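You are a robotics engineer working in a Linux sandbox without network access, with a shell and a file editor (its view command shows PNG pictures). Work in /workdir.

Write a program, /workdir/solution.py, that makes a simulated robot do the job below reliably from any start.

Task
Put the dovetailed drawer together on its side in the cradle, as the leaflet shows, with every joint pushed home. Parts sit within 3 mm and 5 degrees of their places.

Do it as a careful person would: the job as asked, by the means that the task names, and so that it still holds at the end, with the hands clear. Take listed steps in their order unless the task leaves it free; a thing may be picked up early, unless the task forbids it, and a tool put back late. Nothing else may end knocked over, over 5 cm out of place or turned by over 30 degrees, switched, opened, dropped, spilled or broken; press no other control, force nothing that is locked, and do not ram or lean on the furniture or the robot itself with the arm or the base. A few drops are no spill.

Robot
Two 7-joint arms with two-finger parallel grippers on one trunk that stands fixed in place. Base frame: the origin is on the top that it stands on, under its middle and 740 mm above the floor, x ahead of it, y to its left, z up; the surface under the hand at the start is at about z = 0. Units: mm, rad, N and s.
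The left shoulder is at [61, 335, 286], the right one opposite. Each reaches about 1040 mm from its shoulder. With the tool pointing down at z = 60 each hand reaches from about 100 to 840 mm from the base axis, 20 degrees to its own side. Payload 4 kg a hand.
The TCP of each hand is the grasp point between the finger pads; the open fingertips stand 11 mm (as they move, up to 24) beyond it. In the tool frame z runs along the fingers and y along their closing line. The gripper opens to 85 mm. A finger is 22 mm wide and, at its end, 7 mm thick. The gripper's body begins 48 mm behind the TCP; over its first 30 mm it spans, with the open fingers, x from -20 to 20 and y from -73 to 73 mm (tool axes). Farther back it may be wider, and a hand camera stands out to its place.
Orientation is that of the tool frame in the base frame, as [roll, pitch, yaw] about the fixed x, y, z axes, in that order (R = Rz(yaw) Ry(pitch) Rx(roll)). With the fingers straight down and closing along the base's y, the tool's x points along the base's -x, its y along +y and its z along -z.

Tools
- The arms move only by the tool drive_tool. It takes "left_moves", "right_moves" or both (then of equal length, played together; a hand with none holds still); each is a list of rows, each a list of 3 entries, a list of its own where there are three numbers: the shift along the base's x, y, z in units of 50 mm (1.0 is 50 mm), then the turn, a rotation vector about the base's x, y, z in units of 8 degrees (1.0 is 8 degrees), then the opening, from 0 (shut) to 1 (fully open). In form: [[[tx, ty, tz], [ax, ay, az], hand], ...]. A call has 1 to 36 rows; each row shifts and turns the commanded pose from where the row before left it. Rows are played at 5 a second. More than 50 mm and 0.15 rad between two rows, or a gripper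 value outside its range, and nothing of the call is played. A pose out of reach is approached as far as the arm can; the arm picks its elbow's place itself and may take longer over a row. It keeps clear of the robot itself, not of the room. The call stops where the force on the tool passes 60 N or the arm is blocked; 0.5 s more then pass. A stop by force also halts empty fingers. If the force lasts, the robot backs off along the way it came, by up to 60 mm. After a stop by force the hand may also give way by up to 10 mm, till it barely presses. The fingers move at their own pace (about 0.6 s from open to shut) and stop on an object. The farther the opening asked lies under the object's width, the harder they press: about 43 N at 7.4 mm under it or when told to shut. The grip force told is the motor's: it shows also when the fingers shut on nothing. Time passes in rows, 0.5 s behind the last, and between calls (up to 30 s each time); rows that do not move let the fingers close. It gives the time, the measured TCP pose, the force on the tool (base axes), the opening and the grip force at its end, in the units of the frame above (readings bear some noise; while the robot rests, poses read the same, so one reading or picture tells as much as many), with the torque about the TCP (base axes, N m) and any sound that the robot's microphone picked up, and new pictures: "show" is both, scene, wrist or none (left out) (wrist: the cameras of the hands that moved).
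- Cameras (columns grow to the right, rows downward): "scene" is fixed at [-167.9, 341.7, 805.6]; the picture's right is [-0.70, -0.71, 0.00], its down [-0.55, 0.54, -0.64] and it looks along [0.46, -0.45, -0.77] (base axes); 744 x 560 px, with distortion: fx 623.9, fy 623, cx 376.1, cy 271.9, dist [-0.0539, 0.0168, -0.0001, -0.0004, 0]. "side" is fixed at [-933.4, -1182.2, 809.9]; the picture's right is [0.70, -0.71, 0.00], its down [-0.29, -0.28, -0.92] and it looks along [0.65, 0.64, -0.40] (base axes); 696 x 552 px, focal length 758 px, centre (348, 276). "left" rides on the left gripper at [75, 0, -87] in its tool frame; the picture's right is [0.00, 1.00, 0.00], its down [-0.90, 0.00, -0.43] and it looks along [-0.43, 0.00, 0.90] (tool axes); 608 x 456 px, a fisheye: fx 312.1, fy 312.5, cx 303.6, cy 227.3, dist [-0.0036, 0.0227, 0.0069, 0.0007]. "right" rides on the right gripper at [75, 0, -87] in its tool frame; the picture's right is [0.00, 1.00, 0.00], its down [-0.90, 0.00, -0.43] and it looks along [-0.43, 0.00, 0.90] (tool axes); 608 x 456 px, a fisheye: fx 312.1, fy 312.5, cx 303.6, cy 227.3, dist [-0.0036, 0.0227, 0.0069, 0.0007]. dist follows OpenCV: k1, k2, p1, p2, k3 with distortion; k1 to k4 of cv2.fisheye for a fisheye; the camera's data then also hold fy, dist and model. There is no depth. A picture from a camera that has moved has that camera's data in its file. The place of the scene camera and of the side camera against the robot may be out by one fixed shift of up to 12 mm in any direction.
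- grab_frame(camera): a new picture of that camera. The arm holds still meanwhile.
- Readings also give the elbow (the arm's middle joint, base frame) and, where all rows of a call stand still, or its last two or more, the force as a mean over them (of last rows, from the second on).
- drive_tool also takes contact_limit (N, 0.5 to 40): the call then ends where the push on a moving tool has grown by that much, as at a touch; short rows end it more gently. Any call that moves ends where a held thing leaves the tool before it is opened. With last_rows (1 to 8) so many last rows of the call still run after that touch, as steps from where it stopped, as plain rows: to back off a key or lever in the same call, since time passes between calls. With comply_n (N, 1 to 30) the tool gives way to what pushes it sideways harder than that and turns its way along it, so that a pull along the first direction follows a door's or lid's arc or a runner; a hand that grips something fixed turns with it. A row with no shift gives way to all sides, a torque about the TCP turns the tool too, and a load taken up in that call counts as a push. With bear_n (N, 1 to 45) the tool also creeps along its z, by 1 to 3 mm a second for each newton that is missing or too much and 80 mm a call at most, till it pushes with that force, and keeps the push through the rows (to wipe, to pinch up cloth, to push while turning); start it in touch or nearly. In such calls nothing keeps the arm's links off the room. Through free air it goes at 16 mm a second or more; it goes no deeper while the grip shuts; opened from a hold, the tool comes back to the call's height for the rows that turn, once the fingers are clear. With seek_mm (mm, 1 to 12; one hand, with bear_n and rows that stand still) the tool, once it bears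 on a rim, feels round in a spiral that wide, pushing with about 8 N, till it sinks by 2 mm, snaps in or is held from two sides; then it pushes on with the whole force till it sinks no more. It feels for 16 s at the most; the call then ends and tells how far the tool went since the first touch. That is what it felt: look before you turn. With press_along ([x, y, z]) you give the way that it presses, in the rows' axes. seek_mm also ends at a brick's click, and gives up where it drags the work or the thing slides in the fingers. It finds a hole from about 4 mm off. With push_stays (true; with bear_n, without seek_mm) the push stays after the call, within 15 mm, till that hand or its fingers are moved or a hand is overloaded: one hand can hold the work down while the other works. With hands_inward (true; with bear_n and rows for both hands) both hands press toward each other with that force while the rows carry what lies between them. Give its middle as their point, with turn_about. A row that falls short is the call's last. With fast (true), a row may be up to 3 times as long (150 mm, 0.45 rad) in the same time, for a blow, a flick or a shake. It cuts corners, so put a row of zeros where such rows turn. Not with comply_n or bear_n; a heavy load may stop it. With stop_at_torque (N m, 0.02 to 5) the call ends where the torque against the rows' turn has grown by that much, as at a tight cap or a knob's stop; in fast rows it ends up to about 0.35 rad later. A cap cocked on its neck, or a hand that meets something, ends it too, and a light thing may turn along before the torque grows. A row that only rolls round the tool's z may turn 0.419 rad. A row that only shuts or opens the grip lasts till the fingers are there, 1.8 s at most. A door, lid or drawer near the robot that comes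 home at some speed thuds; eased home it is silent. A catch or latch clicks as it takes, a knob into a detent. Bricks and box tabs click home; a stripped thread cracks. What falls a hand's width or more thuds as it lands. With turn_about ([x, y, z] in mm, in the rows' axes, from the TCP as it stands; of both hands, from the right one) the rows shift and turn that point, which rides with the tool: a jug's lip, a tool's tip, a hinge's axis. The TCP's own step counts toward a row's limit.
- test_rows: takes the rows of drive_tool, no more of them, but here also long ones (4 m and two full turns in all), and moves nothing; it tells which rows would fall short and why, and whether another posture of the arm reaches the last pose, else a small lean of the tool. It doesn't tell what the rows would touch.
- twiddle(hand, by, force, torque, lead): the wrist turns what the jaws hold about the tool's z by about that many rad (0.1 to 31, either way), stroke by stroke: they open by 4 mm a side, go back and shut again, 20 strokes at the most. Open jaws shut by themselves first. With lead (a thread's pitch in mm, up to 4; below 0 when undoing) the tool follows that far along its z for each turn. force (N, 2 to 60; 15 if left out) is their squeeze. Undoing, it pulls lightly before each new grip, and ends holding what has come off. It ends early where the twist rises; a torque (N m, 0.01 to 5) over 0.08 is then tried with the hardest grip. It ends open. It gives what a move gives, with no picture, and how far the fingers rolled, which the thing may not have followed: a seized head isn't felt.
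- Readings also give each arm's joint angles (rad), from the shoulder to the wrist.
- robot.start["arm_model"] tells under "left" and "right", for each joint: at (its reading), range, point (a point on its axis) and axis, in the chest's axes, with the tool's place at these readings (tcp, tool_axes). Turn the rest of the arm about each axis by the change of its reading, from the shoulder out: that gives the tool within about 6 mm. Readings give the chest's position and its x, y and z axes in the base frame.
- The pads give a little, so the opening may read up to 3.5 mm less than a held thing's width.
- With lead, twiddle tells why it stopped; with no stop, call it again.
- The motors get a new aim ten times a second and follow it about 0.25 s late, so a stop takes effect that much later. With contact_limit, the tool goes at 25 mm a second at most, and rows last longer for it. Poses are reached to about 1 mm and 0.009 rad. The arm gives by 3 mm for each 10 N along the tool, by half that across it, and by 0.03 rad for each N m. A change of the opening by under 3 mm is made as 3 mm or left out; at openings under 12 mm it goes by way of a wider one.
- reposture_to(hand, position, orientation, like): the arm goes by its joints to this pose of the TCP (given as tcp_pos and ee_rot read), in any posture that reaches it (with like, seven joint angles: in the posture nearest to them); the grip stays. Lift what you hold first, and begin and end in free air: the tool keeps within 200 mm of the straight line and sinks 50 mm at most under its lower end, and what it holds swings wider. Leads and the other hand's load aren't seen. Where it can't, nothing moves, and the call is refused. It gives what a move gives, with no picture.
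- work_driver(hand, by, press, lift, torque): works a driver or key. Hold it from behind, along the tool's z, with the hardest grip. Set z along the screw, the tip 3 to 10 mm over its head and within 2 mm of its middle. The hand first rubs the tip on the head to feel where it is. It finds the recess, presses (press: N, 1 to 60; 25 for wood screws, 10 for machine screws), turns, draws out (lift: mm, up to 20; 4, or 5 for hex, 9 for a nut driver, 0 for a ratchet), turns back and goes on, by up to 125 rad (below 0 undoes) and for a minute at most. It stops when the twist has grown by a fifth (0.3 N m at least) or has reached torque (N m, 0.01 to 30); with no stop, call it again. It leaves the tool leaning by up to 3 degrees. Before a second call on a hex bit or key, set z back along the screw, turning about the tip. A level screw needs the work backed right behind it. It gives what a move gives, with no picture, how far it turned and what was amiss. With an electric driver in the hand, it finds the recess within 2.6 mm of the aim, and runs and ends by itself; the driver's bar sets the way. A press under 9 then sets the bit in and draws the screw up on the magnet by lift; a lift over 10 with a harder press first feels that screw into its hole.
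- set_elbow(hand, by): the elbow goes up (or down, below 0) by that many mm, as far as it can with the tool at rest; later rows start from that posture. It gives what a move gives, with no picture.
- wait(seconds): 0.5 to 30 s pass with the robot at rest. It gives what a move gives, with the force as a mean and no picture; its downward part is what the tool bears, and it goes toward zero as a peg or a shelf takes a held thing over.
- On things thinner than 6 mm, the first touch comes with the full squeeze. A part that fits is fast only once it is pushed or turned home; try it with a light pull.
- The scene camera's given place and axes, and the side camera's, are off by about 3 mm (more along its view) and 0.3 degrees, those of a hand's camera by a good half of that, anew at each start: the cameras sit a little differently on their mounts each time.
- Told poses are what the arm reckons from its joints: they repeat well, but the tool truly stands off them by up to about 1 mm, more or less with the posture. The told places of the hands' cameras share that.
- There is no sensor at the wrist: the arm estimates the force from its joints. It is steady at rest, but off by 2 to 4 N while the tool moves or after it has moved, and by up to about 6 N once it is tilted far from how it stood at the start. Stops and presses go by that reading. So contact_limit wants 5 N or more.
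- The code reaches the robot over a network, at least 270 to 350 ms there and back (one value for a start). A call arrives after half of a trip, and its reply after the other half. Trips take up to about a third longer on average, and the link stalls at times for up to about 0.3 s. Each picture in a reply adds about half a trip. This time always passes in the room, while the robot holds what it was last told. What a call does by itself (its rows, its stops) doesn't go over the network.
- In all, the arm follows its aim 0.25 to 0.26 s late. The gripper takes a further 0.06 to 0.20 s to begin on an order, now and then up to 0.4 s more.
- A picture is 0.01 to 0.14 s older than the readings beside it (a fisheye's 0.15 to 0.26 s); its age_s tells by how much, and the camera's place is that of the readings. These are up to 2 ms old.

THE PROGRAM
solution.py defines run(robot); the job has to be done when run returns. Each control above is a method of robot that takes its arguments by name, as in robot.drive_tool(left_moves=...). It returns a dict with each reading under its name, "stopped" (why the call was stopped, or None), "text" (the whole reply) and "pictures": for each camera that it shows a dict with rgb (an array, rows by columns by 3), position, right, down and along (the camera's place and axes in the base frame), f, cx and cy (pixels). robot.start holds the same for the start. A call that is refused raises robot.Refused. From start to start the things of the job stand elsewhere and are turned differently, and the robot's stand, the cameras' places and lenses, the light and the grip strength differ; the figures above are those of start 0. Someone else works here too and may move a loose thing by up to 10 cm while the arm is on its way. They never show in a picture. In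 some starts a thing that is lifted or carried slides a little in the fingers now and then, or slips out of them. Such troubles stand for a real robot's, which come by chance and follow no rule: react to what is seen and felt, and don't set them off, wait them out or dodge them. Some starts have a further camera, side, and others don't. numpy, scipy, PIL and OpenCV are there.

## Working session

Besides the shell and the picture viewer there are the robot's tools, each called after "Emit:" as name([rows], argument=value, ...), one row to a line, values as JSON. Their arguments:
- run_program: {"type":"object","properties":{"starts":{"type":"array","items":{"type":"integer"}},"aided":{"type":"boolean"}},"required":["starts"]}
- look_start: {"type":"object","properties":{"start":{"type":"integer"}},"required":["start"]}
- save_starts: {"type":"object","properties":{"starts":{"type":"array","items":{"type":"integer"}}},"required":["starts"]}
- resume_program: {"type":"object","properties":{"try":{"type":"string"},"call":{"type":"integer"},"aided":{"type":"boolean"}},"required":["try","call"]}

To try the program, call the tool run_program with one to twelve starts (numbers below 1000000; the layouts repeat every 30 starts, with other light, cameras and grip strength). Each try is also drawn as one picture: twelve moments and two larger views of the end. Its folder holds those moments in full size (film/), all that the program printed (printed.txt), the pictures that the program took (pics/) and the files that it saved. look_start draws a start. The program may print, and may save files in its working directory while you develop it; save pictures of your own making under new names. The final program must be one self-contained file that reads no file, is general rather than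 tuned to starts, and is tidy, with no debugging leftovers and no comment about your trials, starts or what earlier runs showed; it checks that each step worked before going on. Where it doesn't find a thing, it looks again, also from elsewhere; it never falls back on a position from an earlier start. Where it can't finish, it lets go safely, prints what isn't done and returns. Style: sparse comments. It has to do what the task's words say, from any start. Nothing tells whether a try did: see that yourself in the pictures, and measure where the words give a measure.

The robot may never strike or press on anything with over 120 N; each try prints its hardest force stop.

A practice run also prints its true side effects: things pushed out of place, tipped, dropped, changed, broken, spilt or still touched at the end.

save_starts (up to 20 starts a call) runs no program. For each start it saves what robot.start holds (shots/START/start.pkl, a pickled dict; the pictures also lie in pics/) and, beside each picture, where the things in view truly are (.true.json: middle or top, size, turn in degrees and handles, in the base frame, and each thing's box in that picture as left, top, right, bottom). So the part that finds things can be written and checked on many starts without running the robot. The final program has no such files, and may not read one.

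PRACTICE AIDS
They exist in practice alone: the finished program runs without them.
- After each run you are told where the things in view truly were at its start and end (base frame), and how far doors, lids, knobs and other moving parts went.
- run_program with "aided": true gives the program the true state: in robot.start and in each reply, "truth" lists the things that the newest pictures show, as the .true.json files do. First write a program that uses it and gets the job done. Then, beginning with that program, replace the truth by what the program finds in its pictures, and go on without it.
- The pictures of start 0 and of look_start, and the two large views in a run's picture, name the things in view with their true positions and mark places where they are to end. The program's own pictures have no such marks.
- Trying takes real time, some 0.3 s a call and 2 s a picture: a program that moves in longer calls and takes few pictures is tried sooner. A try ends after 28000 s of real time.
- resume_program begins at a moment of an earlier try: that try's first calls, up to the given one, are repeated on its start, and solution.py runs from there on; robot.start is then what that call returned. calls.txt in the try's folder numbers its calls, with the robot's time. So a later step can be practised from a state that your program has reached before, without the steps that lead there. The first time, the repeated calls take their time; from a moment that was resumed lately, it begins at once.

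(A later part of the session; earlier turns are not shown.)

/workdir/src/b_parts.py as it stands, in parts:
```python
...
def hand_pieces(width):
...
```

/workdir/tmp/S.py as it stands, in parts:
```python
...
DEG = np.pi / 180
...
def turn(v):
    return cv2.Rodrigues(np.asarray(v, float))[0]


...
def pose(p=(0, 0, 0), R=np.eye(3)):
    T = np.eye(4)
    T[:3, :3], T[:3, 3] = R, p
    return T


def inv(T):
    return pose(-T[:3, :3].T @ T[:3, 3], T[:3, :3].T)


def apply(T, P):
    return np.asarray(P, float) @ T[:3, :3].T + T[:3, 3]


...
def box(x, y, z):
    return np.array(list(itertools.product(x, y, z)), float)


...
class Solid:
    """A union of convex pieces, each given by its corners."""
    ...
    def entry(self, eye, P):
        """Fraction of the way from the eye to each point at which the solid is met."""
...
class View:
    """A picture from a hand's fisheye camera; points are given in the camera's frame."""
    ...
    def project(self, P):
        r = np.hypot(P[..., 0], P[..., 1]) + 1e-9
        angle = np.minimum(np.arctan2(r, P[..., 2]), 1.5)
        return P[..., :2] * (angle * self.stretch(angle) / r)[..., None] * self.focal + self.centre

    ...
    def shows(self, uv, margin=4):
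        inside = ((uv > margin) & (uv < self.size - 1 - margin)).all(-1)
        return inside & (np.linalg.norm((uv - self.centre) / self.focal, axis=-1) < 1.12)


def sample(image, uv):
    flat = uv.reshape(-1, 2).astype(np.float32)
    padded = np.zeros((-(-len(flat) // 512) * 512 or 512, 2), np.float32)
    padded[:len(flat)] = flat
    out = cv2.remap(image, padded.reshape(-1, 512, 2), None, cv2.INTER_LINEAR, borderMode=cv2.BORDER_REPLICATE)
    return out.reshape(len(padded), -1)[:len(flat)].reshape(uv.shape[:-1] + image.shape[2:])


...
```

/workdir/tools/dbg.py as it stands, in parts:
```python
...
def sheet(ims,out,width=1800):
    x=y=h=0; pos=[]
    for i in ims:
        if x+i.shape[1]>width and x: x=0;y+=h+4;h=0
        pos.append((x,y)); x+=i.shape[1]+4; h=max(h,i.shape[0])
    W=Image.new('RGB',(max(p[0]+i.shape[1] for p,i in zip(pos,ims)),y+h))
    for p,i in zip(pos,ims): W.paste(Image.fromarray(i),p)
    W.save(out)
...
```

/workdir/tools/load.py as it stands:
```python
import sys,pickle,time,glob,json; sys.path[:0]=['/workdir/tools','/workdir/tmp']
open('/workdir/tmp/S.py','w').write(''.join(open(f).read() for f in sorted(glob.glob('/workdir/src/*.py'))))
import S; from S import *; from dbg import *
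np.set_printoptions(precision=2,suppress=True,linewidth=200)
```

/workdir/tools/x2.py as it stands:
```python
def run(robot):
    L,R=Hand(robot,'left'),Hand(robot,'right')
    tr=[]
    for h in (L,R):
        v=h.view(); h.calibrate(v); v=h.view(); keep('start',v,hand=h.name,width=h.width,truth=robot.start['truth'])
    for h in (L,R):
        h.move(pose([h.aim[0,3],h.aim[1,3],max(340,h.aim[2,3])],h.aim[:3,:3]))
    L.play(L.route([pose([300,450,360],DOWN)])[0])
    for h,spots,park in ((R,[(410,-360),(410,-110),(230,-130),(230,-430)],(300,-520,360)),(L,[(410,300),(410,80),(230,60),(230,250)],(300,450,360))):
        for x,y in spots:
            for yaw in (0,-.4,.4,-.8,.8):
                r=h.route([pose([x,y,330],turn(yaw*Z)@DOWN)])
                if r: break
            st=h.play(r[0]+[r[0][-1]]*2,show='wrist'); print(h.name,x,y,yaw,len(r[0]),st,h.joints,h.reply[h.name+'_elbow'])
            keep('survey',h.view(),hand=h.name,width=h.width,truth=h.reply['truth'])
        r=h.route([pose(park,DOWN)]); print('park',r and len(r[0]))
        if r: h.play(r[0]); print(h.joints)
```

Emit:
run_program(starts=[0,1], aided=true)

```text
start 0: the program ran to its end; ended at 35 s after 24 calls; force stops 0; side effects: none; picture: runs/010_start0/film.png
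truly, at the start (base frame, mm): drawer front middle [370.0, 121.0, 60.0], turned 49.0 degrees; drawer back middle [241.0, 146.0, 68.0], turned 3.0 degrees; drawer bottom middle [256.0, -271.0, 60.0], turned 20.0 degrees; divider middle [141.0, 141.0, 60.0], turned 3.0 degrees; divider middle [191.0, 143.0, 60.0], turned 3.0 degrees; upper drawer side middle [172.0, -435.0, 6.0], turned 102.0 degrees; drawer leaflet middle [533.0, -220.0, 133.0], turned -97.0 degrees; carton leaflet middle [531.0, 255.0, 133.0], turned 90.0 degrees; panel block middle [256.0, -273.0, 15.0], turned -70.0 degrees; board rest middle [270.0, -375.0, 7.0], turned -90.0 degrees; slim diamond middle [370.0, 275.0, 10.0], turned -83.0 degrees; lower drawer side middle [220.0, -80.0, 15.0], turned -90.0 degrees; slim diamond middle [370.0, 370.0, 10.0], turned -99.0 degrees; slim diamond middle [275.0, 322.0, 10.0], turned -86.0 degrees; slotted block middle [166.0, 142.0, 15.0], turned 3.0 degrees; slim diamond middle [180.0, 275.0, 10.0], turned -96.0 degrees
truly, at the end (base frame, mm): drawer front middle [370.0, 121.0, 60.0], turned 49.0 degrees; drawer back middle [241.0, 146.0, 68.0], turned 3.0 degrees; drawer bottom middle [256.0, -271.0, 60.0], turned 20.0 degrees; divider middle [141.0, 141.0, 60.0], turned 3.0 degrees; divider middle [191.0, 143.0, 60.0], turned 3.0 degrees; upper drawer side middle [172.0, -435.0, 6.0], turned 102.0 degrees; slim diamond middle [370.0, 370.0, 10.0], turned -99.0 degrees; ten-sided frame middle [235.0, 550.0, 12.0], turned -90.0 degrees; slim diamond middle [275.0, 322.0, 10.0], turned -86.0 degrees; slim diamond middle [180.0, 370.0, 10.0], turned -82.0 degrees; board rest middle [270.0, -375.0, 7.0], turned -90.0 degrees; slim diamond middle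 [370.0, 275.0, 10.0], turned -83.0 degrees; slim diamond middle [180.0, 275.0, 10.0], turned -96.0 degrees; carton leaflet middle [531.0, 255.0, 133.0], turned 90.0 degrees; panel block middle [256.0, -273.0, 15.0], turned -70.0 degrees; parquetry leaflet middle [539.0, 710.0, 133.0], turned -90.0 degrees
right 410 -360 0 3 None [-1.1   0.61 -1.69  1.65  0.61  1.57  2.52] [155.0, -545.9, 635.1]
right 410 -110 0 6 None [-0.24  0.56 -1.35  1.47  0.55  1.54  2.05] [269.0, -391.0, 646.1]
right 230 -130 0 5 None [-0.77  0.32 -1.97  1.86  0.3   1.41  1.87] [142.0, -429.0, 686.9]
right 230 -430 0 7 None [-1.49  0.98 -2.46  2.    0.6   1.94  2.15] [72.8, -677.1, 522.9]
park 3
[-1.49  0.99 -2.25  1.68  0.82  2.05  2.54]
left 410 300 0 5 None [-0.95  0.54 -1.62  1.65  0.54  1.52  2.44] [173.9, 509.1, 650.0]
left 410 80 0 5 None [-0.12  0.57 -1.28  1.42  0.55  1.55  2.01] [280.0, 365.9, 642.9]
left 230 60 0 5 None [-0.21  0.29 -1.52  1.73  0.3   1.4   1.78] [169.8, 365.1, 691.1]
left 230 250 0 5 None [-1.06  0.66 -2.33  2.    0.46  1.62  1.78] [170.9, 559.1, 621.1]
park 5
[-1.31  0.99 -2.34  1.77  0.74  2.05  2.23]

start 1: the program ran to its end; ended at 36 s after 24 calls; force stops 0; side effects: none; picture: runs/010_start1/film.png
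truly, at the start (base frame, mm): drawer front middle [184.0, 120.0, 60.0], turned -105.0 degrees; drawer back middle [458.0, 223.0, 68.0], turned -7.0 degrees; drawer bottom middle [307.0, -101.0, 60.0], turned 15.0 degrees; divider middle [359.0, 234.0, 60.0], turned -7.0 degrees; divider middle [409.0, 228.0, 60.0], turned -7.0 degrees; upper drawer side middle [218.0, -283.0, 15.0], turned -113.0 degrees; drawer leaflet middle [577.0, -86.0, 133.0], turned -89.0 degrees; slotted block middle [384.0, 231.0, 15.0], turned -7.0 degrees; slim diamond middle [470.0, 425.0, 10.0], turned -83.0 degrees; carton leaflet middle [631.0, 405.0, 133.0], turned 90.0 degrees; panel block middle [308.0, -103.0, 15.0], turned -75.0 degrees; slim diamond middle [375.0, 472.0, 10.0], turned -86.0 degrees; slim diamond middle [280.0, 425.0, 10.0], turned -96.0 degrees; lower drawer side middle [320.0, 70.0, 15.0], turned -90.0 degrees; slim diamond middle [470.0, 520.0, 10.0], turned -99.0 degrees; board rest middle [290.0, -229.0, 7.0], turned -116.0 degrees
truly, at the end (base frame, mm): drawer front middle [184.0, 120.0, 60.0], turned -105.0 degrees; drawer back middle [458.0, 223.0, 68.0], turned -7.0 degrees; drawer bottom middle [307.0, -101.0, 60.0], turned 15.0 degrees; divider middle [359.0, 234.0, 60.0], turned -7.0 degrees; divider middle [409.0, 228.0, 60.0], turned -7.0 degrees; upper drawer side middle [218.0, -283.0, 15.0], turned -113.0 degrees; slim diamond middle [280.0, 425.0, 10.0], turned -96.0 degrees; slim diamond middle [280.0, 520.0, 10.0], turned -82.0 degrees; slim diamond middle [375.0, 472.0, 10.0], turned -86.0 degrees; slim diamond middle [470.0, 425.0, 10.0], turned -83.0 degrees; slim diamond middle [470.0, 520.0, 10.0], turned -99.0 degrees; slotted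 block middle [384.0, 231.0, 15.0], turned -7.0 degrees; ten-sided frame middle [335.0, 700.0, 12.0], turned -90.0 degrees; carton leaflet middle [631.0, 405.0, 133.0], turned 90.0 degrees
right 410 -360 0 7 None [-0.86  0.19 -0.92  1.65  0.15  1.37  3.06] [103.1, -392.0, 700.1]
right 410 -110 0 6 None [-0.09  0.39 -0.95  1.47  0.32  1.45  2.27] [213.1, -351.9, 677.0]
right 230 -130 0 5 None [-0.31 -0.18 -0.96  1.86 -0.15  1.38  2.52] [-17.9, -312.8, 699.0]
right 230 -430 0 7 None [ 0.71 -0.49  0.72  2.03  0.31  1.5   3.06] [-81.9, -461.9, 659.0]
park 3
[ 1.23 -0.6   1.16  1.72  0.54  1.67  3.06]
left 410 300 0 5 None [-0.95  0.45 -1.5   1.65  0.45  1.47  2.54] [154.2, 481.0, 666.9]
left 410 80 0 5 None [-0.1   0.53 -1.21  1.42  0.5   1.52  2.06] [266.9, 360.2, 651.0]
left 230 60 0 5 None [-0.19  0.22 -1.41  1.73  0.22  1.38  1.88] [141.8, 356.9, 697.8]
left 230 250 0 5 None [-1.1   0.64 -2.33  2.    0.45  1.6   1.82] [156.9, 556.8, 627.1]
park 5
[-1.31  0.99 -2.34  1.77  0.74  2.05  2.23]
```

```bash
cd /workdir && sed -i -e "s/; print(h.name,x,y,yaw.*//" -e "s/; print('park',r and len(r\[0\]))//" -e "s/; print(h.joints)//" tools/x2.py && cat src/*.py tools/x_common.py tools/x2.py > solution.py
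```

```text
(no output)
```

Emit:
run_program(starts=[33,38,40,43,45,50,52,54,56,58], aided=true)

```text
start 33: the program ran to its end; ended at 37 s after 24 calls; force stops 0; side effects: none; picture: runs/011_start33/film.png
truly, at the start (base frame, mm): drawer front middle [381.0, -50.0, 60.0], turned -161.0 degrees; drawer back middle [418.0, 106.0, 68.0], turned -15.0 degrees; drawer bottom middle [304.0, -286.0, 60.0], turned 7.0 degrees; divider middle [321.0, 133.0, 60.0], turned -15.0 degrees; divider middle [369.0, 119.0, 60.0], turned -15.0 degrees; upper drawer side middle [322.0, -446.0, 19.0], turned -146.0 degrees; carton leaflet middle [581.0, 205.0, 133.0], turned 90.0 degrees; drawer leaflet middle [574.0, -258.0, 133.0], turned -90.0 degrees; slotted block middle [345.0, 126.0, 15.0], turned -15.0 degrees; slim diamond middle [420.0, 225.0, 10.0], turned -83.0 degrees; panel block middle [304.0, -284.0, 15.0], turned -83.0 degrees; knob pack middle [800.0, -40.0, 16.0], turned -176.0 degrees; slim diamond middle [420.0, 320.0, 10.0], turned -99.0 degrees; brown carton left top flap middle [833.0, 110.0, 8.0], turned to 0.0 degrees (shut 90.0, open 0.0); slim diamond middle [325.0, 272.0, 10.0], turned -86.0 degrees; brown carton front top flap middle [829.0, 140.0, 2.0], turned to 0.0 degrees (shut 90.0, open 0.0)
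truly, at the end (base frame, mm): drawer front middle [381.0, -50.0, 60.0], turned -161.0 degrees; drawer back middle [418.0, 106.0, 68.0], turned -15.0 degrees; drawer bottom middle [304.0, -286.0, 60.0], turned 7.0 degrees; divider middle [321.0, 133.0, 60.0], turned -15.0 degrees; divider middle [369.0, 119.0, 60.0], turned -15.0 degrees; upper drawer side middle [322.0, -446.0, 19.0], turned -146.0 degrees; ten-sided frame middle [285.0, 500.0, 12.0], turned -90.0 degrees; board rest middle [277.0, -451.0, 7.0], turned -55.0 degrees; slim diamond middle [230.0, 320.0, 10.0], turned -82.0 degrees; slim diamond middle [420.0, 320.0, 10.0], turned -99.0 degrees; slim diamond middle [325.0, 272.0, 10.0], turned -86.0 degrees; panel block middle [304.0, -284.0, 15.0], turned -83.0 degrees; slim diamond middle [230.0, 225.0, 10.0], turned -96.0 degrees; slim diamond middle [420.0, 225.0, 10.0], turned -83.0 degrees; broad diamond middle [420.0, 680.0, 10.0], turned -99.0 degrees; parquetry leaflet middle [589.0, 660.0, 133.0], turned -90.0 degrees
truly, parts that move: brown carton left top flap turns from 90 (shut) to 0 (open) degrees: 0 at the start, 0 to 0 on the way, 0 at the end; brown carton front top flap turns from 90 (shut) to 0 (open) degrees: 0 at the start, 0 to 0 on the way, 0 at the end

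start 38: the program ran to its end; ended at 37 s after 26 calls; force stops 0; side effects: none; picture: runs/011_start38/film.png
truly, at the start (base frame, mm): drawer front middle [421.0, 204.0, 60.0], turned 112.0 degrees; drawer back middle [280.0, 246.0, 68.0], turned 23.0 degrees; drawer bottom middle [296.0, -161.0, 60.0], turned -26.0 degrees; divider middle [188.0, 207.0, 60.0], turned 23.0 degrees; divider middle [234.0, 227.0, 60.0], turned 23.0 degrees; upper drawer side middle [247.0, -374.0, 6.0], turned 179.0 degrees; carton leaflet middle [581.0, 355.0, 133.0], turned 90.0 degrees; slim diamond middle [420.0, 375.0, 10.0], turned -83.0 degrees; slim diamond middle [420.0, 470.0, 10.0], turned -99.0 degrees; drawer leaflet middle [574.0, -132.0, 133.0], turned -86.0 degrees; lower drawer side middle [270.0, 20.0, 15.0], turned -90.0 degrees; panel block middle [295.0, -163.0, 15.0], turned -116.0 degrees; slim diamond middle [325.0, 422.0, 10.0], turned -86.0 degrees; brown carton back top flap middle [829.0, 420.0, 10.0], turned to 0.0 degrees (shut 90.0, open 0.0); brown carton front top flap middle [829.0, 290.0, 2.0], turned to 0.0 degrees (shut 90.0, open 0.0); brown carton left top flap middle [833.0, 260.0, 8.0], turned to 0.0 degrees (shut 90.0, open 0.0)
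truly, at the end (base frame, mm): drawer front middle [421.0, 204.0, 60.0], turned 112.0 degrees; drawer back middle [280.0, 246.0, 68.0], turned 23.0 degrees; drawer bottom middle [296.0, -161.0, 60.0], turned -26.0 degrees; divider middle [188.0, 207.0, 60.0], turned 23.0 degrees; divider middle [234.0, 227.0, 60.0], turned 23.0 degrees; upper drawer side middle [247.0, -374.0, 6.0], turned 179.0 degrees; slim diamond middle [325.0, 422.0, 10.0], turned -86.0 degrees; slim diamond middle [230.0, 470.0, 10.0], turned -82.0 degrees; slim diamond middle [230.0, 375.0, 10.0], turned -96.0 degrees; slim diamond middle [420.0, 470.0, 10.0], turned -99.0 degrees; slim diamond middle [420.0, 375.0, 10.0], turned -83.0 degrees; ten-sided frame middle [285.0, 650.0, 12.0], turned -90.0 degrees; carton leaflet middle [581.0, 355.0, 133.0], turned 90.0 degrees; slotted block middle [211.0, 217.0, 15.0], turned 23.0 degrees; board rest middle [320.0, -275.0, 7.0], turned -90.0 degrees
truly, parts that move: brown carton back top flap turns from 90 (shut) to 0 (open) degrees: 0 at the start, 0 to 0 on the way, 0 at the end; brown carton front top flap turns from 90 (shut) to 0 (open) degrees: 0 at the start, 0 to 0 on the way, 0 at the end; brown carton left top flap turns from 90 (shut) to 0 (open) degrees: 0 at the start, 0 to 0 on the way, 0 at the end

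start 40: the program ran to its end; ended at 35 s after 24 calls; force stops 0; side effects: none; picture: runs/011_start40/film.png
truly, at the start (base frame, mm): drawer front middle [427.0, -160.0, 60.0], turned -168.0 degrees; drawer back middle [378.0, 108.0, 68.0], turned 9.0 degrees; drawer bottom middle [365.0, -261.0, 60.0], turned 21.0 degrees; divider middle [279.0, 92.0, 60.0], turned 9.0 degrees; divider middle [329.0, 100.0, 60.0], turned 9.0 degrees; upper drawer side middle [230.0, -449.0, 6.0], turned 141.0 degrees; carton leaflet middle [581.0, 255.0, 133.0], turned 90.0 degrees; slotted block middle [304.0, 96.0, 15.0], turned 9.0 degrees; panel block middle [366.0, -263.0, 15.0], turned -69.0 degrees; drawer leaflet middle [576.0, -234.0, 133.0], turned -90.0 degrees; slim diamond middle [420.0, 275.0, 10.0], turned -83.0 degrees; board rest middle [320.0, -375.0, 7.0], turned -90.0 degrees; lower drawer side middle [270.0, -80.0, 15.0], turned -90.0 degrees; slim diamond middle [325.0, 322.0, 10.0], turned -86.0 degrees; slim diamond middle [420.0, 370.0, 10.0], turned -99.0 degrees; slim diamond middle [230.0, 275.0, 10.0], turned -96.0 degrees
truly, at the end (base frame, mm): drawer front middle [427.0, -160.0, 60.0], turned -168.0 degrees; drawer back middle [378.0, 108.0, 68.0], turned 9.0 degrees; drawer bottom middle [365.0, -261.0, 60.0], turned 21.0 degrees; divider middle [279.0, 92.0, 60.0], turned 9.0 degrees; divider middle [329.0, 100.0, 60.0], turned 9.0 degrees; upper drawer side middle [230.0, -449.0, 6.0], turned 141.0 degrees; ten-sided frame middle [285.0, 550.0, 12.0], turned -90.0 degrees; slim diamond middle [230.0, 370.0, 10.0], turned -82.0 degrees; slim diamond middle [325.0, 322.0, 10.0], turned -86.0 degrees;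 slim diamond middle [420.0, 370.0, 10.0], turned -99.0 degrees; board rest middle [320.0, -375.0, 7.0], turned -90.0 degrees; slim diamond middle [230.0, 275.0, 10.0], turned -96.0 degrees; slim diamond middle [420.0, 275.0, 10.0], turned -83.0 degrees; panel block middle [366.0, -263.0, 15.0], turned -69.0 degrees; carton leaflet middle [581.0, 255.0, 133.0], turned 90.0 degrees

start 43: the program ran to its end; ended at 36 s after 24 calls; force stops 0; side effects: none; picture: runs/011_start43/film.png
truly, at the start (base frame, mm): drawer front middle [474.0, -68.0, 15.0], turned -72.0 degrees; drawer back middle [374.0, 145.0, 68.0], turned 25.0 degrees; drawer bottom middle [282.0, -236.0, 60.0], turned -6.0 degrees; divider middle [283.0, 103.0, 60.0], turned 25.0 degrees; divider middle [329.0, 124.0, 60.0], turned 25.0 degrees; upper drawer side middle [390.0, -462.0, 9.0], turned -82.0 degrees; drawer leaflet middle [612.0, -293.0, 133.0], turned -84.0 degrees; board rest middle [370.0, -375.0, 7.0], turned -90.0 degrees; panel block middle [282.0, -239.0, 15.0], turned -96.0 degrees; slotted block middle [306.0, 113.0, 15.0], turned 25.0 degrees; carton leaflet middle [631.0, 255.0, 133.0], turned 90.0 degrees; slim diamond middle [470.0, 275.0, 10.0], turned -83.0 degrees; lower drawer side middle [320.0, -80.0, 15.0], turned -90.0 degrees; slim diamond middle [375.0, 322.0, 10.0], turned -86.0 degrees; slim diamond middle [280.0, 275.0, 10.0], turned -96.0 degrees; slim diamond middle [470.0, 370.0, 10.0], turned -99.0 degrees
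truly, at the end (base frame, mm): drawer front middle [474.0, -68.0, 15.0], turned -72.0 degrees; drawer back middle [374.0, 145.0, 68.0], turned 25.0 degrees; drawer bottom middle [282.0, -236.0, 60.0], turned -6.0 degrees; divider middle [283.0, 103.0, 60.0], turned 25.0 degrees; divider middle [329.0, 124.0, 60.0], turned 25.0 degrees; upper drawer side middle [390.0, -462.0, 9.0], turned -82.0 degrees; slim diamond middle [280.0, 370.0, 10.0], turned -82.0 degrees; ten-sided frame middle [335.0, 550.0, 12.0], turned -90.0 degrees; slim diamond middle [375.0, 322.0, 10.0], turned -86.0 degrees; board rest middle [370.0, -375.0, 7.0], turned -90.0 degrees; slim diamond middle [280.0, 275.0, 10.0], turned -96.0 degrees; slim diamond middle [470.0, 370.0, 10.0], turned -99.0 degrees; slim diamond middle [470.0, 275.0, 10.0], turned -83.0 degrees; panel block middle [282.0, -239.0, 15.0], turned -96.0 degrees

start 45: the program ran to its end; ended at 35 s after 24 calls; force stops 0; side effects: none; picture: runs/011_start45/film.png
truly, at the start (base frame, mm): drawer front middle [179.0, -68.0, 15.0], turned -88.0 degrees; drawer back middle [347.0, 141.0, 68.0], turned -30.0 degrees; drawer bottom middle [321.0, -186.0, 60.0], turned 6.0 degrees; divider middle [260.0, 190.0, 60.0], turned -30.0 degrees; divider middle [304.0, 165.0, 60.0], turned -30.0 degrees; upper drawer side middle [404.0, -409.0, 14.0], turned -123.0 degrees; slotted block middle [282.0, 178.0, 15.0], turned -30.0 degrees; slim diamond middle [470.0, 325.0, 10.0], turned -83.0 degrees; carton leaflet middle [631.0, 305.0, 133.0], turned 90.0 degrees; lower drawer side middle [320.0, -30.0, 15.0], turned -90.0 degrees; drawer leaflet middle [633.0, -171.0, 133.0], turned -88.0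 degrees; slim diamond middle [375.0, 372.0, 10.0], turned -86.0 degrees; panel block middle [321.0, -189.0, 15.0], turned -84.0 degrees; slim diamond middle [280.0, 325.0, 10.0], turned -96.0 degrees; slim diamond middle [470.0, 420.0, 10.0], turned -99.0 degrees; board rest middle [329.0, -344.0, 7.0], turned -106.0 degrees
truly, at the end (base frame, mm): drawer front middle [179.0, -68.0, 15.0], turned -88.0 degrees; drawer back middle [347.0, 141.0, 68.0], turned -30.0 degrees; drawer bottom middle [321.0, -186.0, 60.0], turned 6.0 degrees; divider middle [260.0, 190.0, 60.0], turned -30.0 degrees; divider middle [304.0, 165.0, 60.0], turned -30.0 degrees; upper drawer side middle [404.0, -409.0, 14.0], turned -123.0 degrees; slim diamond middle [280.0, 420.0, 10.0], turned -82.0 degrees; slim diamond middle [375.0, 372.0, 10.0], turned -86.0 degrees; slim diamond middle [280.0, 325.0, 10.0], turned -96.0 degrees; ten-sided frame middle [335.0, 600.0, 12.0], turned -90.0 degrees; slim diamond middle [470.0, 420.0, 10.0], turned -99.0 degrees; board rest middle [329.0, -344.0, 7.0], turned -106.0 degrees; slim diamond middle [470.0, 325.0, 10.0], turned -83.0 degrees; slotted block middle [282.0, 178.0, 15.0], turned -30.0 degrees

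start 50: the program ran to its end; ended at 37 s after 24 calls; force stops 0; side effects: none; picture: runs/011_start50/film.png
truly, at the start (base frame, mm): drawer front middle [438.0, 145.0, 60.0], turned -93.0 degrees; drawer back middle [313.0, 284.0, 68.0], turned 14.0 degrees; drawer bottom middle [354.0, -171.0, 60.0], turned -4.0 degrees; divider middle [216.0, 260.0, 60.0], turned 14.0 degrees; divider middle [264.0, 272.0, 60.0], turned 14.0 degrees; upper drawer side middle [389.0, -10.0, 6.0], turned -116.0 degrees; drawer leaflet middle [579.0, -153.0, 133.0], turned -93.0 degrees; panel block middle [354.0, -174.0, 15.0], turned -94.0 degrees; lower drawer side middle [270.0, 20.0, 15.0], turned -90.0 degrees; carton leaflet middle [581.0, 355.0, 133.0], turned 90.0 degrees; slim diamond middle [420.0, 375.0, 10.0], turned -83.0 degrees; slotted block middle [240.0, 266.0, 15.0], turned 14.0 degrees; slim diamond middle [325.0, 422.0, 10.0], turned -86.0 degrees; slim diamond middle [230.0, 375.0, 10.0], turned -96.0 degrees; board rest middle [320.0, -275.0, 7.0], turned -90.0 degrees; slim diamond middle [420.0, 470.0, 10.0], turned -99.0 degrees
truly, at the end (base frame, mm): drawer front middle [438.0, 145.0, 60.0], turned -93.0 degrees; drawer back middle [313.0, 284.0, 68.0], turned 14.0 degrees; drawer bottom middle [354.0, -171.0, 60.0], turned -4.0 degrees; divider middle [216.0, 260.0, 60.0], turned 14.0 degrees; divider middle [264.0, 272.0, 60.0], turned 14.0 degrees; upper drawer side middle [389.0, -10.0, 6.0], turned -116.0 degrees; slim diamond middle [325.0, 422.0, 10.0], turned -86.0 degrees; slim diamond middle [230.0, 470.0, 10.0], turned -82.0 degrees; slim diamond middle [230.0, 375.0, 10.0], turned -96.0 degrees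; slim diamond middle [420.0, 470.0, 10.0], turned -99.0 degrees; slim diamond middle [420.0, 375.0, 10.0], turned -83.0 degrees; slotted block middle [240.0, 266.0, 15.0], turned 14.0 degrees; ten-sided frame middle [285.0, 650.0, 12.0], turned -90.0 degrees; carton leaflet middle [581.0, 355.0, 133.0], turned 90.0 degrees; board rest middle [320.0, -275.0, 7.0], turned -90.0 degrees

start 52: the program ran to its end; ended at 36 s after 24 calls; force stops 0; side effects: none; picture: runs/011_start52/film.png
truly, at the start (base frame, mm): drawer front middle [99.0, 17.0, 60.0], turned -82.0 degrees; drawer back middle [352.0, 195.0, 68.0], turned 13.0 degrees; drawer bottom middle [283.0, -294.0, 60.0], turned -1.0 degrees; divider middle [254.0, 173.0, 60.0], turned 13.0 degrees; divider middle [303.0, 184.0, 60.0], turned 13.0 degrees; upper drawer side middle [138.0, -471.0, 6.0], turned 173.0 degrees; drawer leaflet middle [514.0, -292.0, 133.0], turned -84.0 degrees; carton leaflet middle [531.0, 255.0, 133.0], turned 90.0 degrees; panel block middle [283.0, -296.0, 15.0], turned -91.0 degrees; slotted block middle [279.0, 178.0, 15.0], turned 13.0 degrees; slim diamond middle [370.0, 275.0, 10.0], turned -83.0 degrees; board rest middle [270.0, -375.0, 7.0], turned -90.0 degrees; lower drawer side middle [220.0, -80.0, 15.0], turned -90.0 degrees; knob pack middle [750.0, 10.0, 16.0], turned -176.0 degrees; slim diamond middle [275.0, 322.0, 10.0], turned -86.0 degrees; slim diamond middle [370.0, 370.0, 10.0], turned -99.0 degrees
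truly, at the end (base frame, mm): drawer front middle [99.0, 17.0, 60.0], turned -82.0 degrees; drawer back middle [352.0, 195.0, 68.0], turned 13.0 degrees; drawer bottom middle [283.0, -294.0, 60.0], turned -1.0 degrees; divider middle [254.0, 173.0, 60.0], turned 13.0 degrees; divider middle [303.0, 184.0, 60.0], turned 13.0 degrees; upper drawer side middle [138.0, -471.0, 6.0], turned 173.0 degrees; slim diamond middle [370.0, 370.0, 10.0], turned -99.0 degrees; ten-sided frame middle [235.0, 550.0, 12.0], turned -90.0 degrees; slim diamond middle [275.0, 322.0, 10.0], turned -86.0 degrees; slim diamond middle [180.0, 370.0, 10.0], turned -82.0 degrees; board rest middle [270.0, -375.0, 7.0], turned -90.0 degrees; slim diamond middle [370.0, 275.0, 10.0], turned -83.0 degrees; slim diamond middle [180.0, 275.0, 10.0], turned -96.0 degrees; panel block middle [283.0, -296.0, 15.0], turned -91.0 degrees; drawer leaflet middle [514.0, -292.0, 133.0], turned -84.0 degrees; carton leaflet middle [531.0, 255.0, 133.0], turned 90.0 degrees

start 54: the program ran to its end; ended at 33 s after 24 calls; force stops 0; side effects: none; picture: runs/011_start54/film.png
truly, at the start (base frame, mm): drawer front middle [226.0, 173.0, 28.0], turned -138.0 degrees; drawer back middle [422.0, 209.0, 68.0], turned -5.0 degrees; drawer bottom middle [401.0, -194.0, 60.0], turned 19.0 degrees; divider middle [322.0, 218.0, 60.0], turned -5.0 degrees; divider middle [372.0, 213.0, 60.0], turned -5.0 degrees; upper drawer side middle [434.0, -375.0, 18.0], turned 47.0 degrees; carton leaflet middle [631.0, 305.0, 133.0], turned 90.0 degrees; drawer leaflet middle [637.0, -141.0, 133.0], turned -90.0 degrees; panel block middle [402.0, -196.0, 15.0], turned -71.0 degrees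; slim diamond middle [470.0, 325.0, 10.0], turned -83.0 degrees; lower drawer side middle [320.0, -30.0, 15.0], turned -90.0 degrees; slotted block middle [347.0, 215.0, 15.0], turned -5.0 degrees; board rest middle [370.0, -325.0, 7.0], turned -90.0 degrees; slim diamond middle [375.0, 372.0, 10.0], turned -86.0 degrees; slim diamond middle [470.0, 420.0, 10.0], turned -99.0 degrees; slim diamond middle [280.0, 325.0, 10.0], turned -96.0 degrees
truly, at the end (base frame, mm): drawer front middle [226.0, 173.0, 28.0], turned -138.0 degrees; drawer back middle [422.0, 209.0, 68.0], turned -5.0 degrees; drawer bottom middle [401.0, -194.0, 60.0], turned 19.0 degrees; divider middle [322.0, 218.0, 60.0], turned -5.0 degrees; divider middle [372.0, 213.0, 60.0], turned -5.0 degrees; upper drawer side middle [434.0, -375.0, 18.0], turned 47.0 degrees; slim diamond middle [280.0, 420.0, 10.0], turned -82.0 degrees; slim diamond middle [375.0, 372.0, 10.0], turned -86.0 degrees; slim diamond middle [280.0, 325.0, 10.0], turned -96.0 degrees; ten-sided frame middle [335.0, 600.0, 12.0], turned -90.0 degrees; slim diamond middle [470.0, 420.0, 10.0], turned -99.0 degrees; slim diamond middle [470.0, 325.0, 10.0], turned -83.0 degrees; board rest middle [370.0, -325.0, 7.0], turned -90.0 degrees; slotted block middle [347.0, 215.0, 15.0], turned -5.0 degrees

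start 56: the program ran to its end; ended at 35 s after 24 calls; force stops 0; side effects: none; picture: runs/011_start56/film.png
truly, at the start (base frame, mm): drawer front middle [439.0, 87.0, 60.0], turned 9.0 degrees; drawer back middle [339.0, 235.0, 68.0], turned 17.0 degrees; drawer bottom middle [250.0, -175.0, 60.0], turned 5.0 degrees; divider middle [244.0, 206.0, 60.0], turned 17.0 degrees; divider middle [292.0, 221.0, 60.0], turned 17.0 degrees; upper drawer side middle [367.0, -324.0, 17.0], turned -174.0 degrees; drawer leaflet middle [589.0, -100.0, 133.0], turned -90.0 degrees; panel block middle [251.0, -177.0, 15.0], turned -85.0 degrees; board rest middle [318.0, -283.0, 7.0], turned -86.0 degrees; lower drawer side middle [270.0, 20.0, 15.0], turned -90.0 degrees; carton leaflet middle [581.0, 355.0, 133.0], turned 90.0 degrees; slotted block middle [268.0, 213.0, 15.0], turned 17.0 degrees; slim diamond middle [420.0, 375.0, 10.0], turned -83.0 degrees; slim diamond middle [325.0, 422.0, 10.0], turned -86.0 degrees; slim diamond middle [230.0, 375.0, 10.0], turned -96.0 degrees; slim diamond middle [420.0, 470.0, 10.0], turned -99.0 degrees
truly, at the end (base frame, mm): drawer front middle [439.0, 87.0, 60.0], turned 9.0 degrees; drawer back middle [339.0, 235.0, 68.0], turned 17.0 degrees; drawer bottom middle [250.0, -175.0, 60.0], turned 5.0 degrees; divider middle [244.0, 206.0, 60.0], turned 17.0 degrees; divider middle [292.0, 221.0, 60.0], turned 17.0 degrees; upper drawer side middle [367.0, -324.0, 17.0], turned -174.0 degrees; slim diamond middle [325.0, 422.0, 10.0], turned -86.0 degrees; slim diamond middle [230.0, 470.0, 10.0], turned -82.0 degrees; slim diamond middle [230.0, 375.0, 10.0], turned -96.0 degrees; slim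 diamond middle [420.0, 470.0, 10.0], turned -99.0 degrees; slim diamond middle [420.0, 375.0, 10.0], turned -83.0 degrees; ten-sided frame middle [285.0, 650.0, 12.0], turned -90.0 degrees; carton leaflet middle [581.0, 355.0, 133.0], turned 90.0 degrees; slotted block middle [268.0, 213.0, 15.0], turned 17.0 degrees; board rest middle [318.0, -283.0, 7.0], turned -86.0 degrees

start 58: the program ran to its end; ended at 33 s after 24 calls; force stops 0; side effects: none; picture: runs/011_start58/film.png
truly, at the start (base frame, mm): drawer front middle [146.0, -24.0, 60.0], turned -41.0 degrees; drawer back middle [399.0, 239.0, 68.0], turned 11.0 degrees; drawer bottom middle [306.0, -164.0, 60.0], turned -11.0 degrees; divider middle [300.0, 220.0, 60.0], turned 11.0 degrees; divider middle [350.0, 229.0, 60.0], turned 11.0 degrees; upper drawer side middle [203.0, -368.0, 15.0], turned 51.0 degrees; drawer leaflet middle [609.0, -110.0, 133.0], turned -101.0 degrees; slotted block middle [325.0, 225.0, 15.0], turned 11.0 degrees; panel block middle [305.0, -167.0, 15.0], turned -101.0 degrees; slim diamond middle [470.0, 375.0, 10.0], turned -83.0 degrees; carton leaflet middle [631.0, 355.0, 133.0], turned 90.0 degrees; board rest middle [240.0, -298.0, 7.0], turned -68.0 degrees; slim diamond middle [280.0, 375.0, 10.0], turned -96.0 degrees; slim diamond middle [375.0, 422.0, 10.0], turned -86.0 degrees; lower drawer side middle [320.0, 20.0, 15.0], turned -90.0 degrees; slim diamond middle [470.0, 470.0, 10.0], turned -99.0 degrees
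truly, at the end (base frame, mm): drawer front middle [146.0, -24.0, 60.0], turned -41.0 degrees; drawer back middle [399.0, 239.0, 68.0], turned 11.0 degrees; drawer bottom middle [306.0, -164.0, 60.0], turned -11.0 degrees; divider middle [300.0, 220.0, 60.0], turned 11.0 degrees; divider middle [350.0, 229.0, 60.0], turned 11.0 degrees; upper drawer side middle [203.0, -368.0, 15.0], turned 51.0 degrees; slim diamond middle [280.0, 470.0, 10.0], turned -82.0 degrees; slim diamond middle [280.0, 375.0, 10.0], turned -96.0 degrees; slim diamond middle [375.0, 422.0, 10.0], turned -86.0 degrees; slim diamond middle [470.0, 470.0, 10.0], turned -99.0 degrees; slim diamond middle [470.0, 375.0, 10.0], turned -83.0 degrees; ten-sided frame middle [335.0, 650.0, 12.0], turned -90.0 degrees; slotted block middle [325.0, 225.0, 15.0], turned 11.0 degrees; board rest middle [240.0, -298.0, 7.0], turned -68.0 degrees; carton leaflet middle [631.0, 355.0, 133.0], turned 90.0 degrees
```

```bash
cd /workdir && cat > tools/logs.py <<'E'
from load import *
def load_log(run):
    out=[]
    for tag,d,k in pickle.load(open(glob.glob(f'/workdir/runs/{run}/log.pkl')[0],'rb')):
        v=View.__new__(View); v.__dict__.update(d); v.rgb=v.rgb.astype(np.float32)
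        v.hand=(Solid(hand_pieces(k.get('width',85))),inv(v.mount)); out.append((tag,v,k))
    return out
def things(log):
    d={}
    for _,_,k in log:
        for t in k.get('truth') or []: d[(t['name'],tuple(t.get('centre',[0])))]=t
    return list(d.values())
if __name__=='__main__':
    ims=[]
    for r in sys.argv[1:]:
        ims+=[cv2.resize(v.rgb.astype(np.uint8),None,fx=.78,fy=.78,interpolation=cv2.INTER_AREA) for t,v,k in load_log(r) if t!='start']
    sheet(ims,'tmp/a.png',1920)
E
python tools/logs.py 011_start43 011_start58
```

```text
(no output)
```

View /workdir/tmp/a.png

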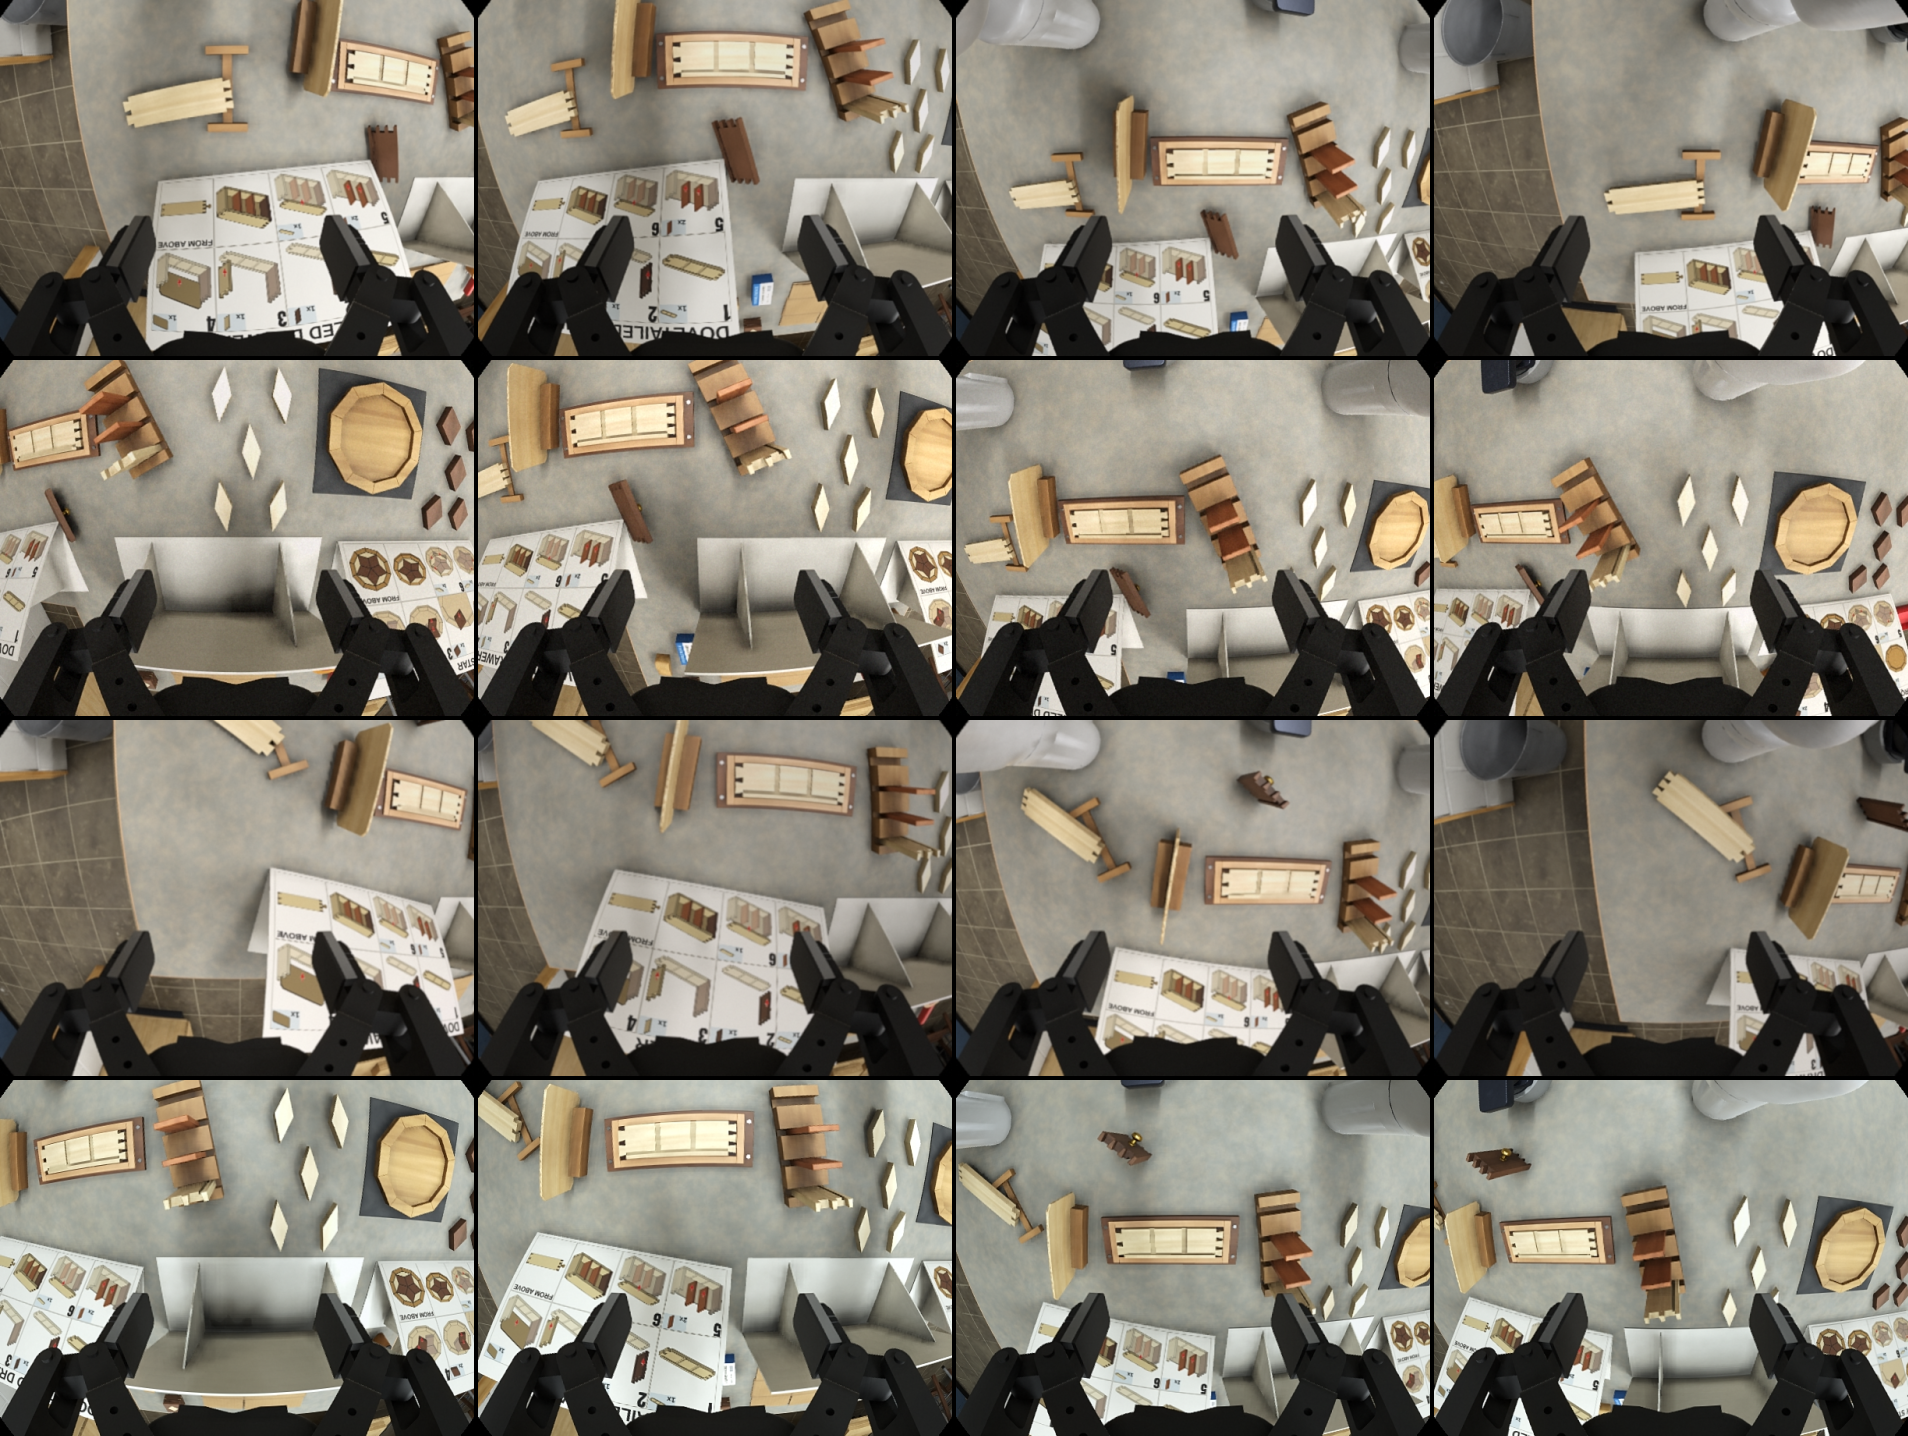

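```bash
cd /workdir && cat > tools/t4.py <<'E'
from logs import *
import matplotlib; matplotlib.use('Agg'); import matplotlib.pyplot as plt
runs=sorted(r.split('/')[-1] for r in glob.glob('runs/01[01]_*'))
data={}
rng=np.random.default_rng(0)
def table_of(v):
    g=np.mgrid[100:480:12,-520:380:12].reshape(2,-1).T; P=np.c_[g,0*g[:,0]]
    uv=v.project(apply(v.from_base,P)); ok=v.shows(uv)&(uv[:,1]<265)
    return np.median(sample(v.rgb,uv[ok]),0)
for r in runs:
    log=load_log(r); th=things(log)
    boxes=[]
    for t in th:
        if 'size' not in t or t['name'] not in('drawer front','drawer back','drawer bottom','divider','upper drawer side','lower drawer side','slotted block','panel block','slim diamond'): continue
        c=np.array(t['centre']); h=np.array(t['size'])/2; R=turn(t['yaw']*DEG*Z)
        if t['name']=='drawer front':
            if t['tilt']: continue
            c=c+9.5*R[:,0]; h=np.array([6,28,48.])
        if t['name']=='upper drawer side' and t['tilt']>6: continue
        if t['name']=='slim diamond': h=h*[.4,.4,1]
        boxes.append((t['name'],pose(c,R),h))
    for tag,v,k in log[2:]:
        tab=table_of(v); eye=inv(v.from_base)[:3,3]
        for n,T,h in boxes:
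            P=apply(T,rng.uniform(-1,1,(150,3))*np.maximum(h-4,0.1)*(1 if 'side' not in n else [.8,1,1])+([0,0,3] if 'side' in n else 0))
            uv=v.project(apply(v.from_base,P)); ok=v.shows(uv)&(uv[:,1]<265)
            for n2,T2,h2 in boxes:
                if T2 is T: continue
                ok&=Solid([box(*np.c_[-h2-3,h2+3])]).entry(apply(inv(T2),eye),apply(inv(T2),P))>1.0
            if ok.any(): data.setdefault(n,[]).append(np.log((sample(v.rgb,uv[ok])+3)/(tab+3)))
        g=rng.uniform([100,-520],[400,300],(300,2)); uv=v.project(apply(v.from_base,np.c_[g,0*g[:,0]])); ok=v.shows(uv)&(uv[:,1]<265)
        data.setdefault('any',[]).append(np.log((sample(v.rgb,uv[ok])+3)/(tab+3)))
    print(r,tab)
fig,ax=plt.subplots(2,len(data),figsize=(20,7))
for i,(n,d) in enumerate(data.items()):
    d=np.vstack(d); a=d[:,0]-d[:,1]; b=d[:,1]-d[:,2]; l=d[:,1]
    ax[0,i].hist2d(a,b,60,[[-.2,1.2],[-.2,1.2]],norm='log'); ax[0,i].set_title(n); ax[0,i].grid()
    ax[1,i].hist2d(a,l,60,[[-.2,1.2],[-2.5,1]],norm='log'); ax[1,i].grid()
plt.tight_layout(); plt.savefig('tmp/a.png',dpi=95)
E
python tools/t4.py
```

```text
Traceback (most recent call last):
  File "/workdir/tools/t4.py", line 2, in <module>
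    import matplotlib; matplotlib.use('Agg'); import matplotlib.pyplot as plt
    ^^^^^^^^^^^^^^^^^
ModuleNotFoundError: No module named 'matplotlib'
```

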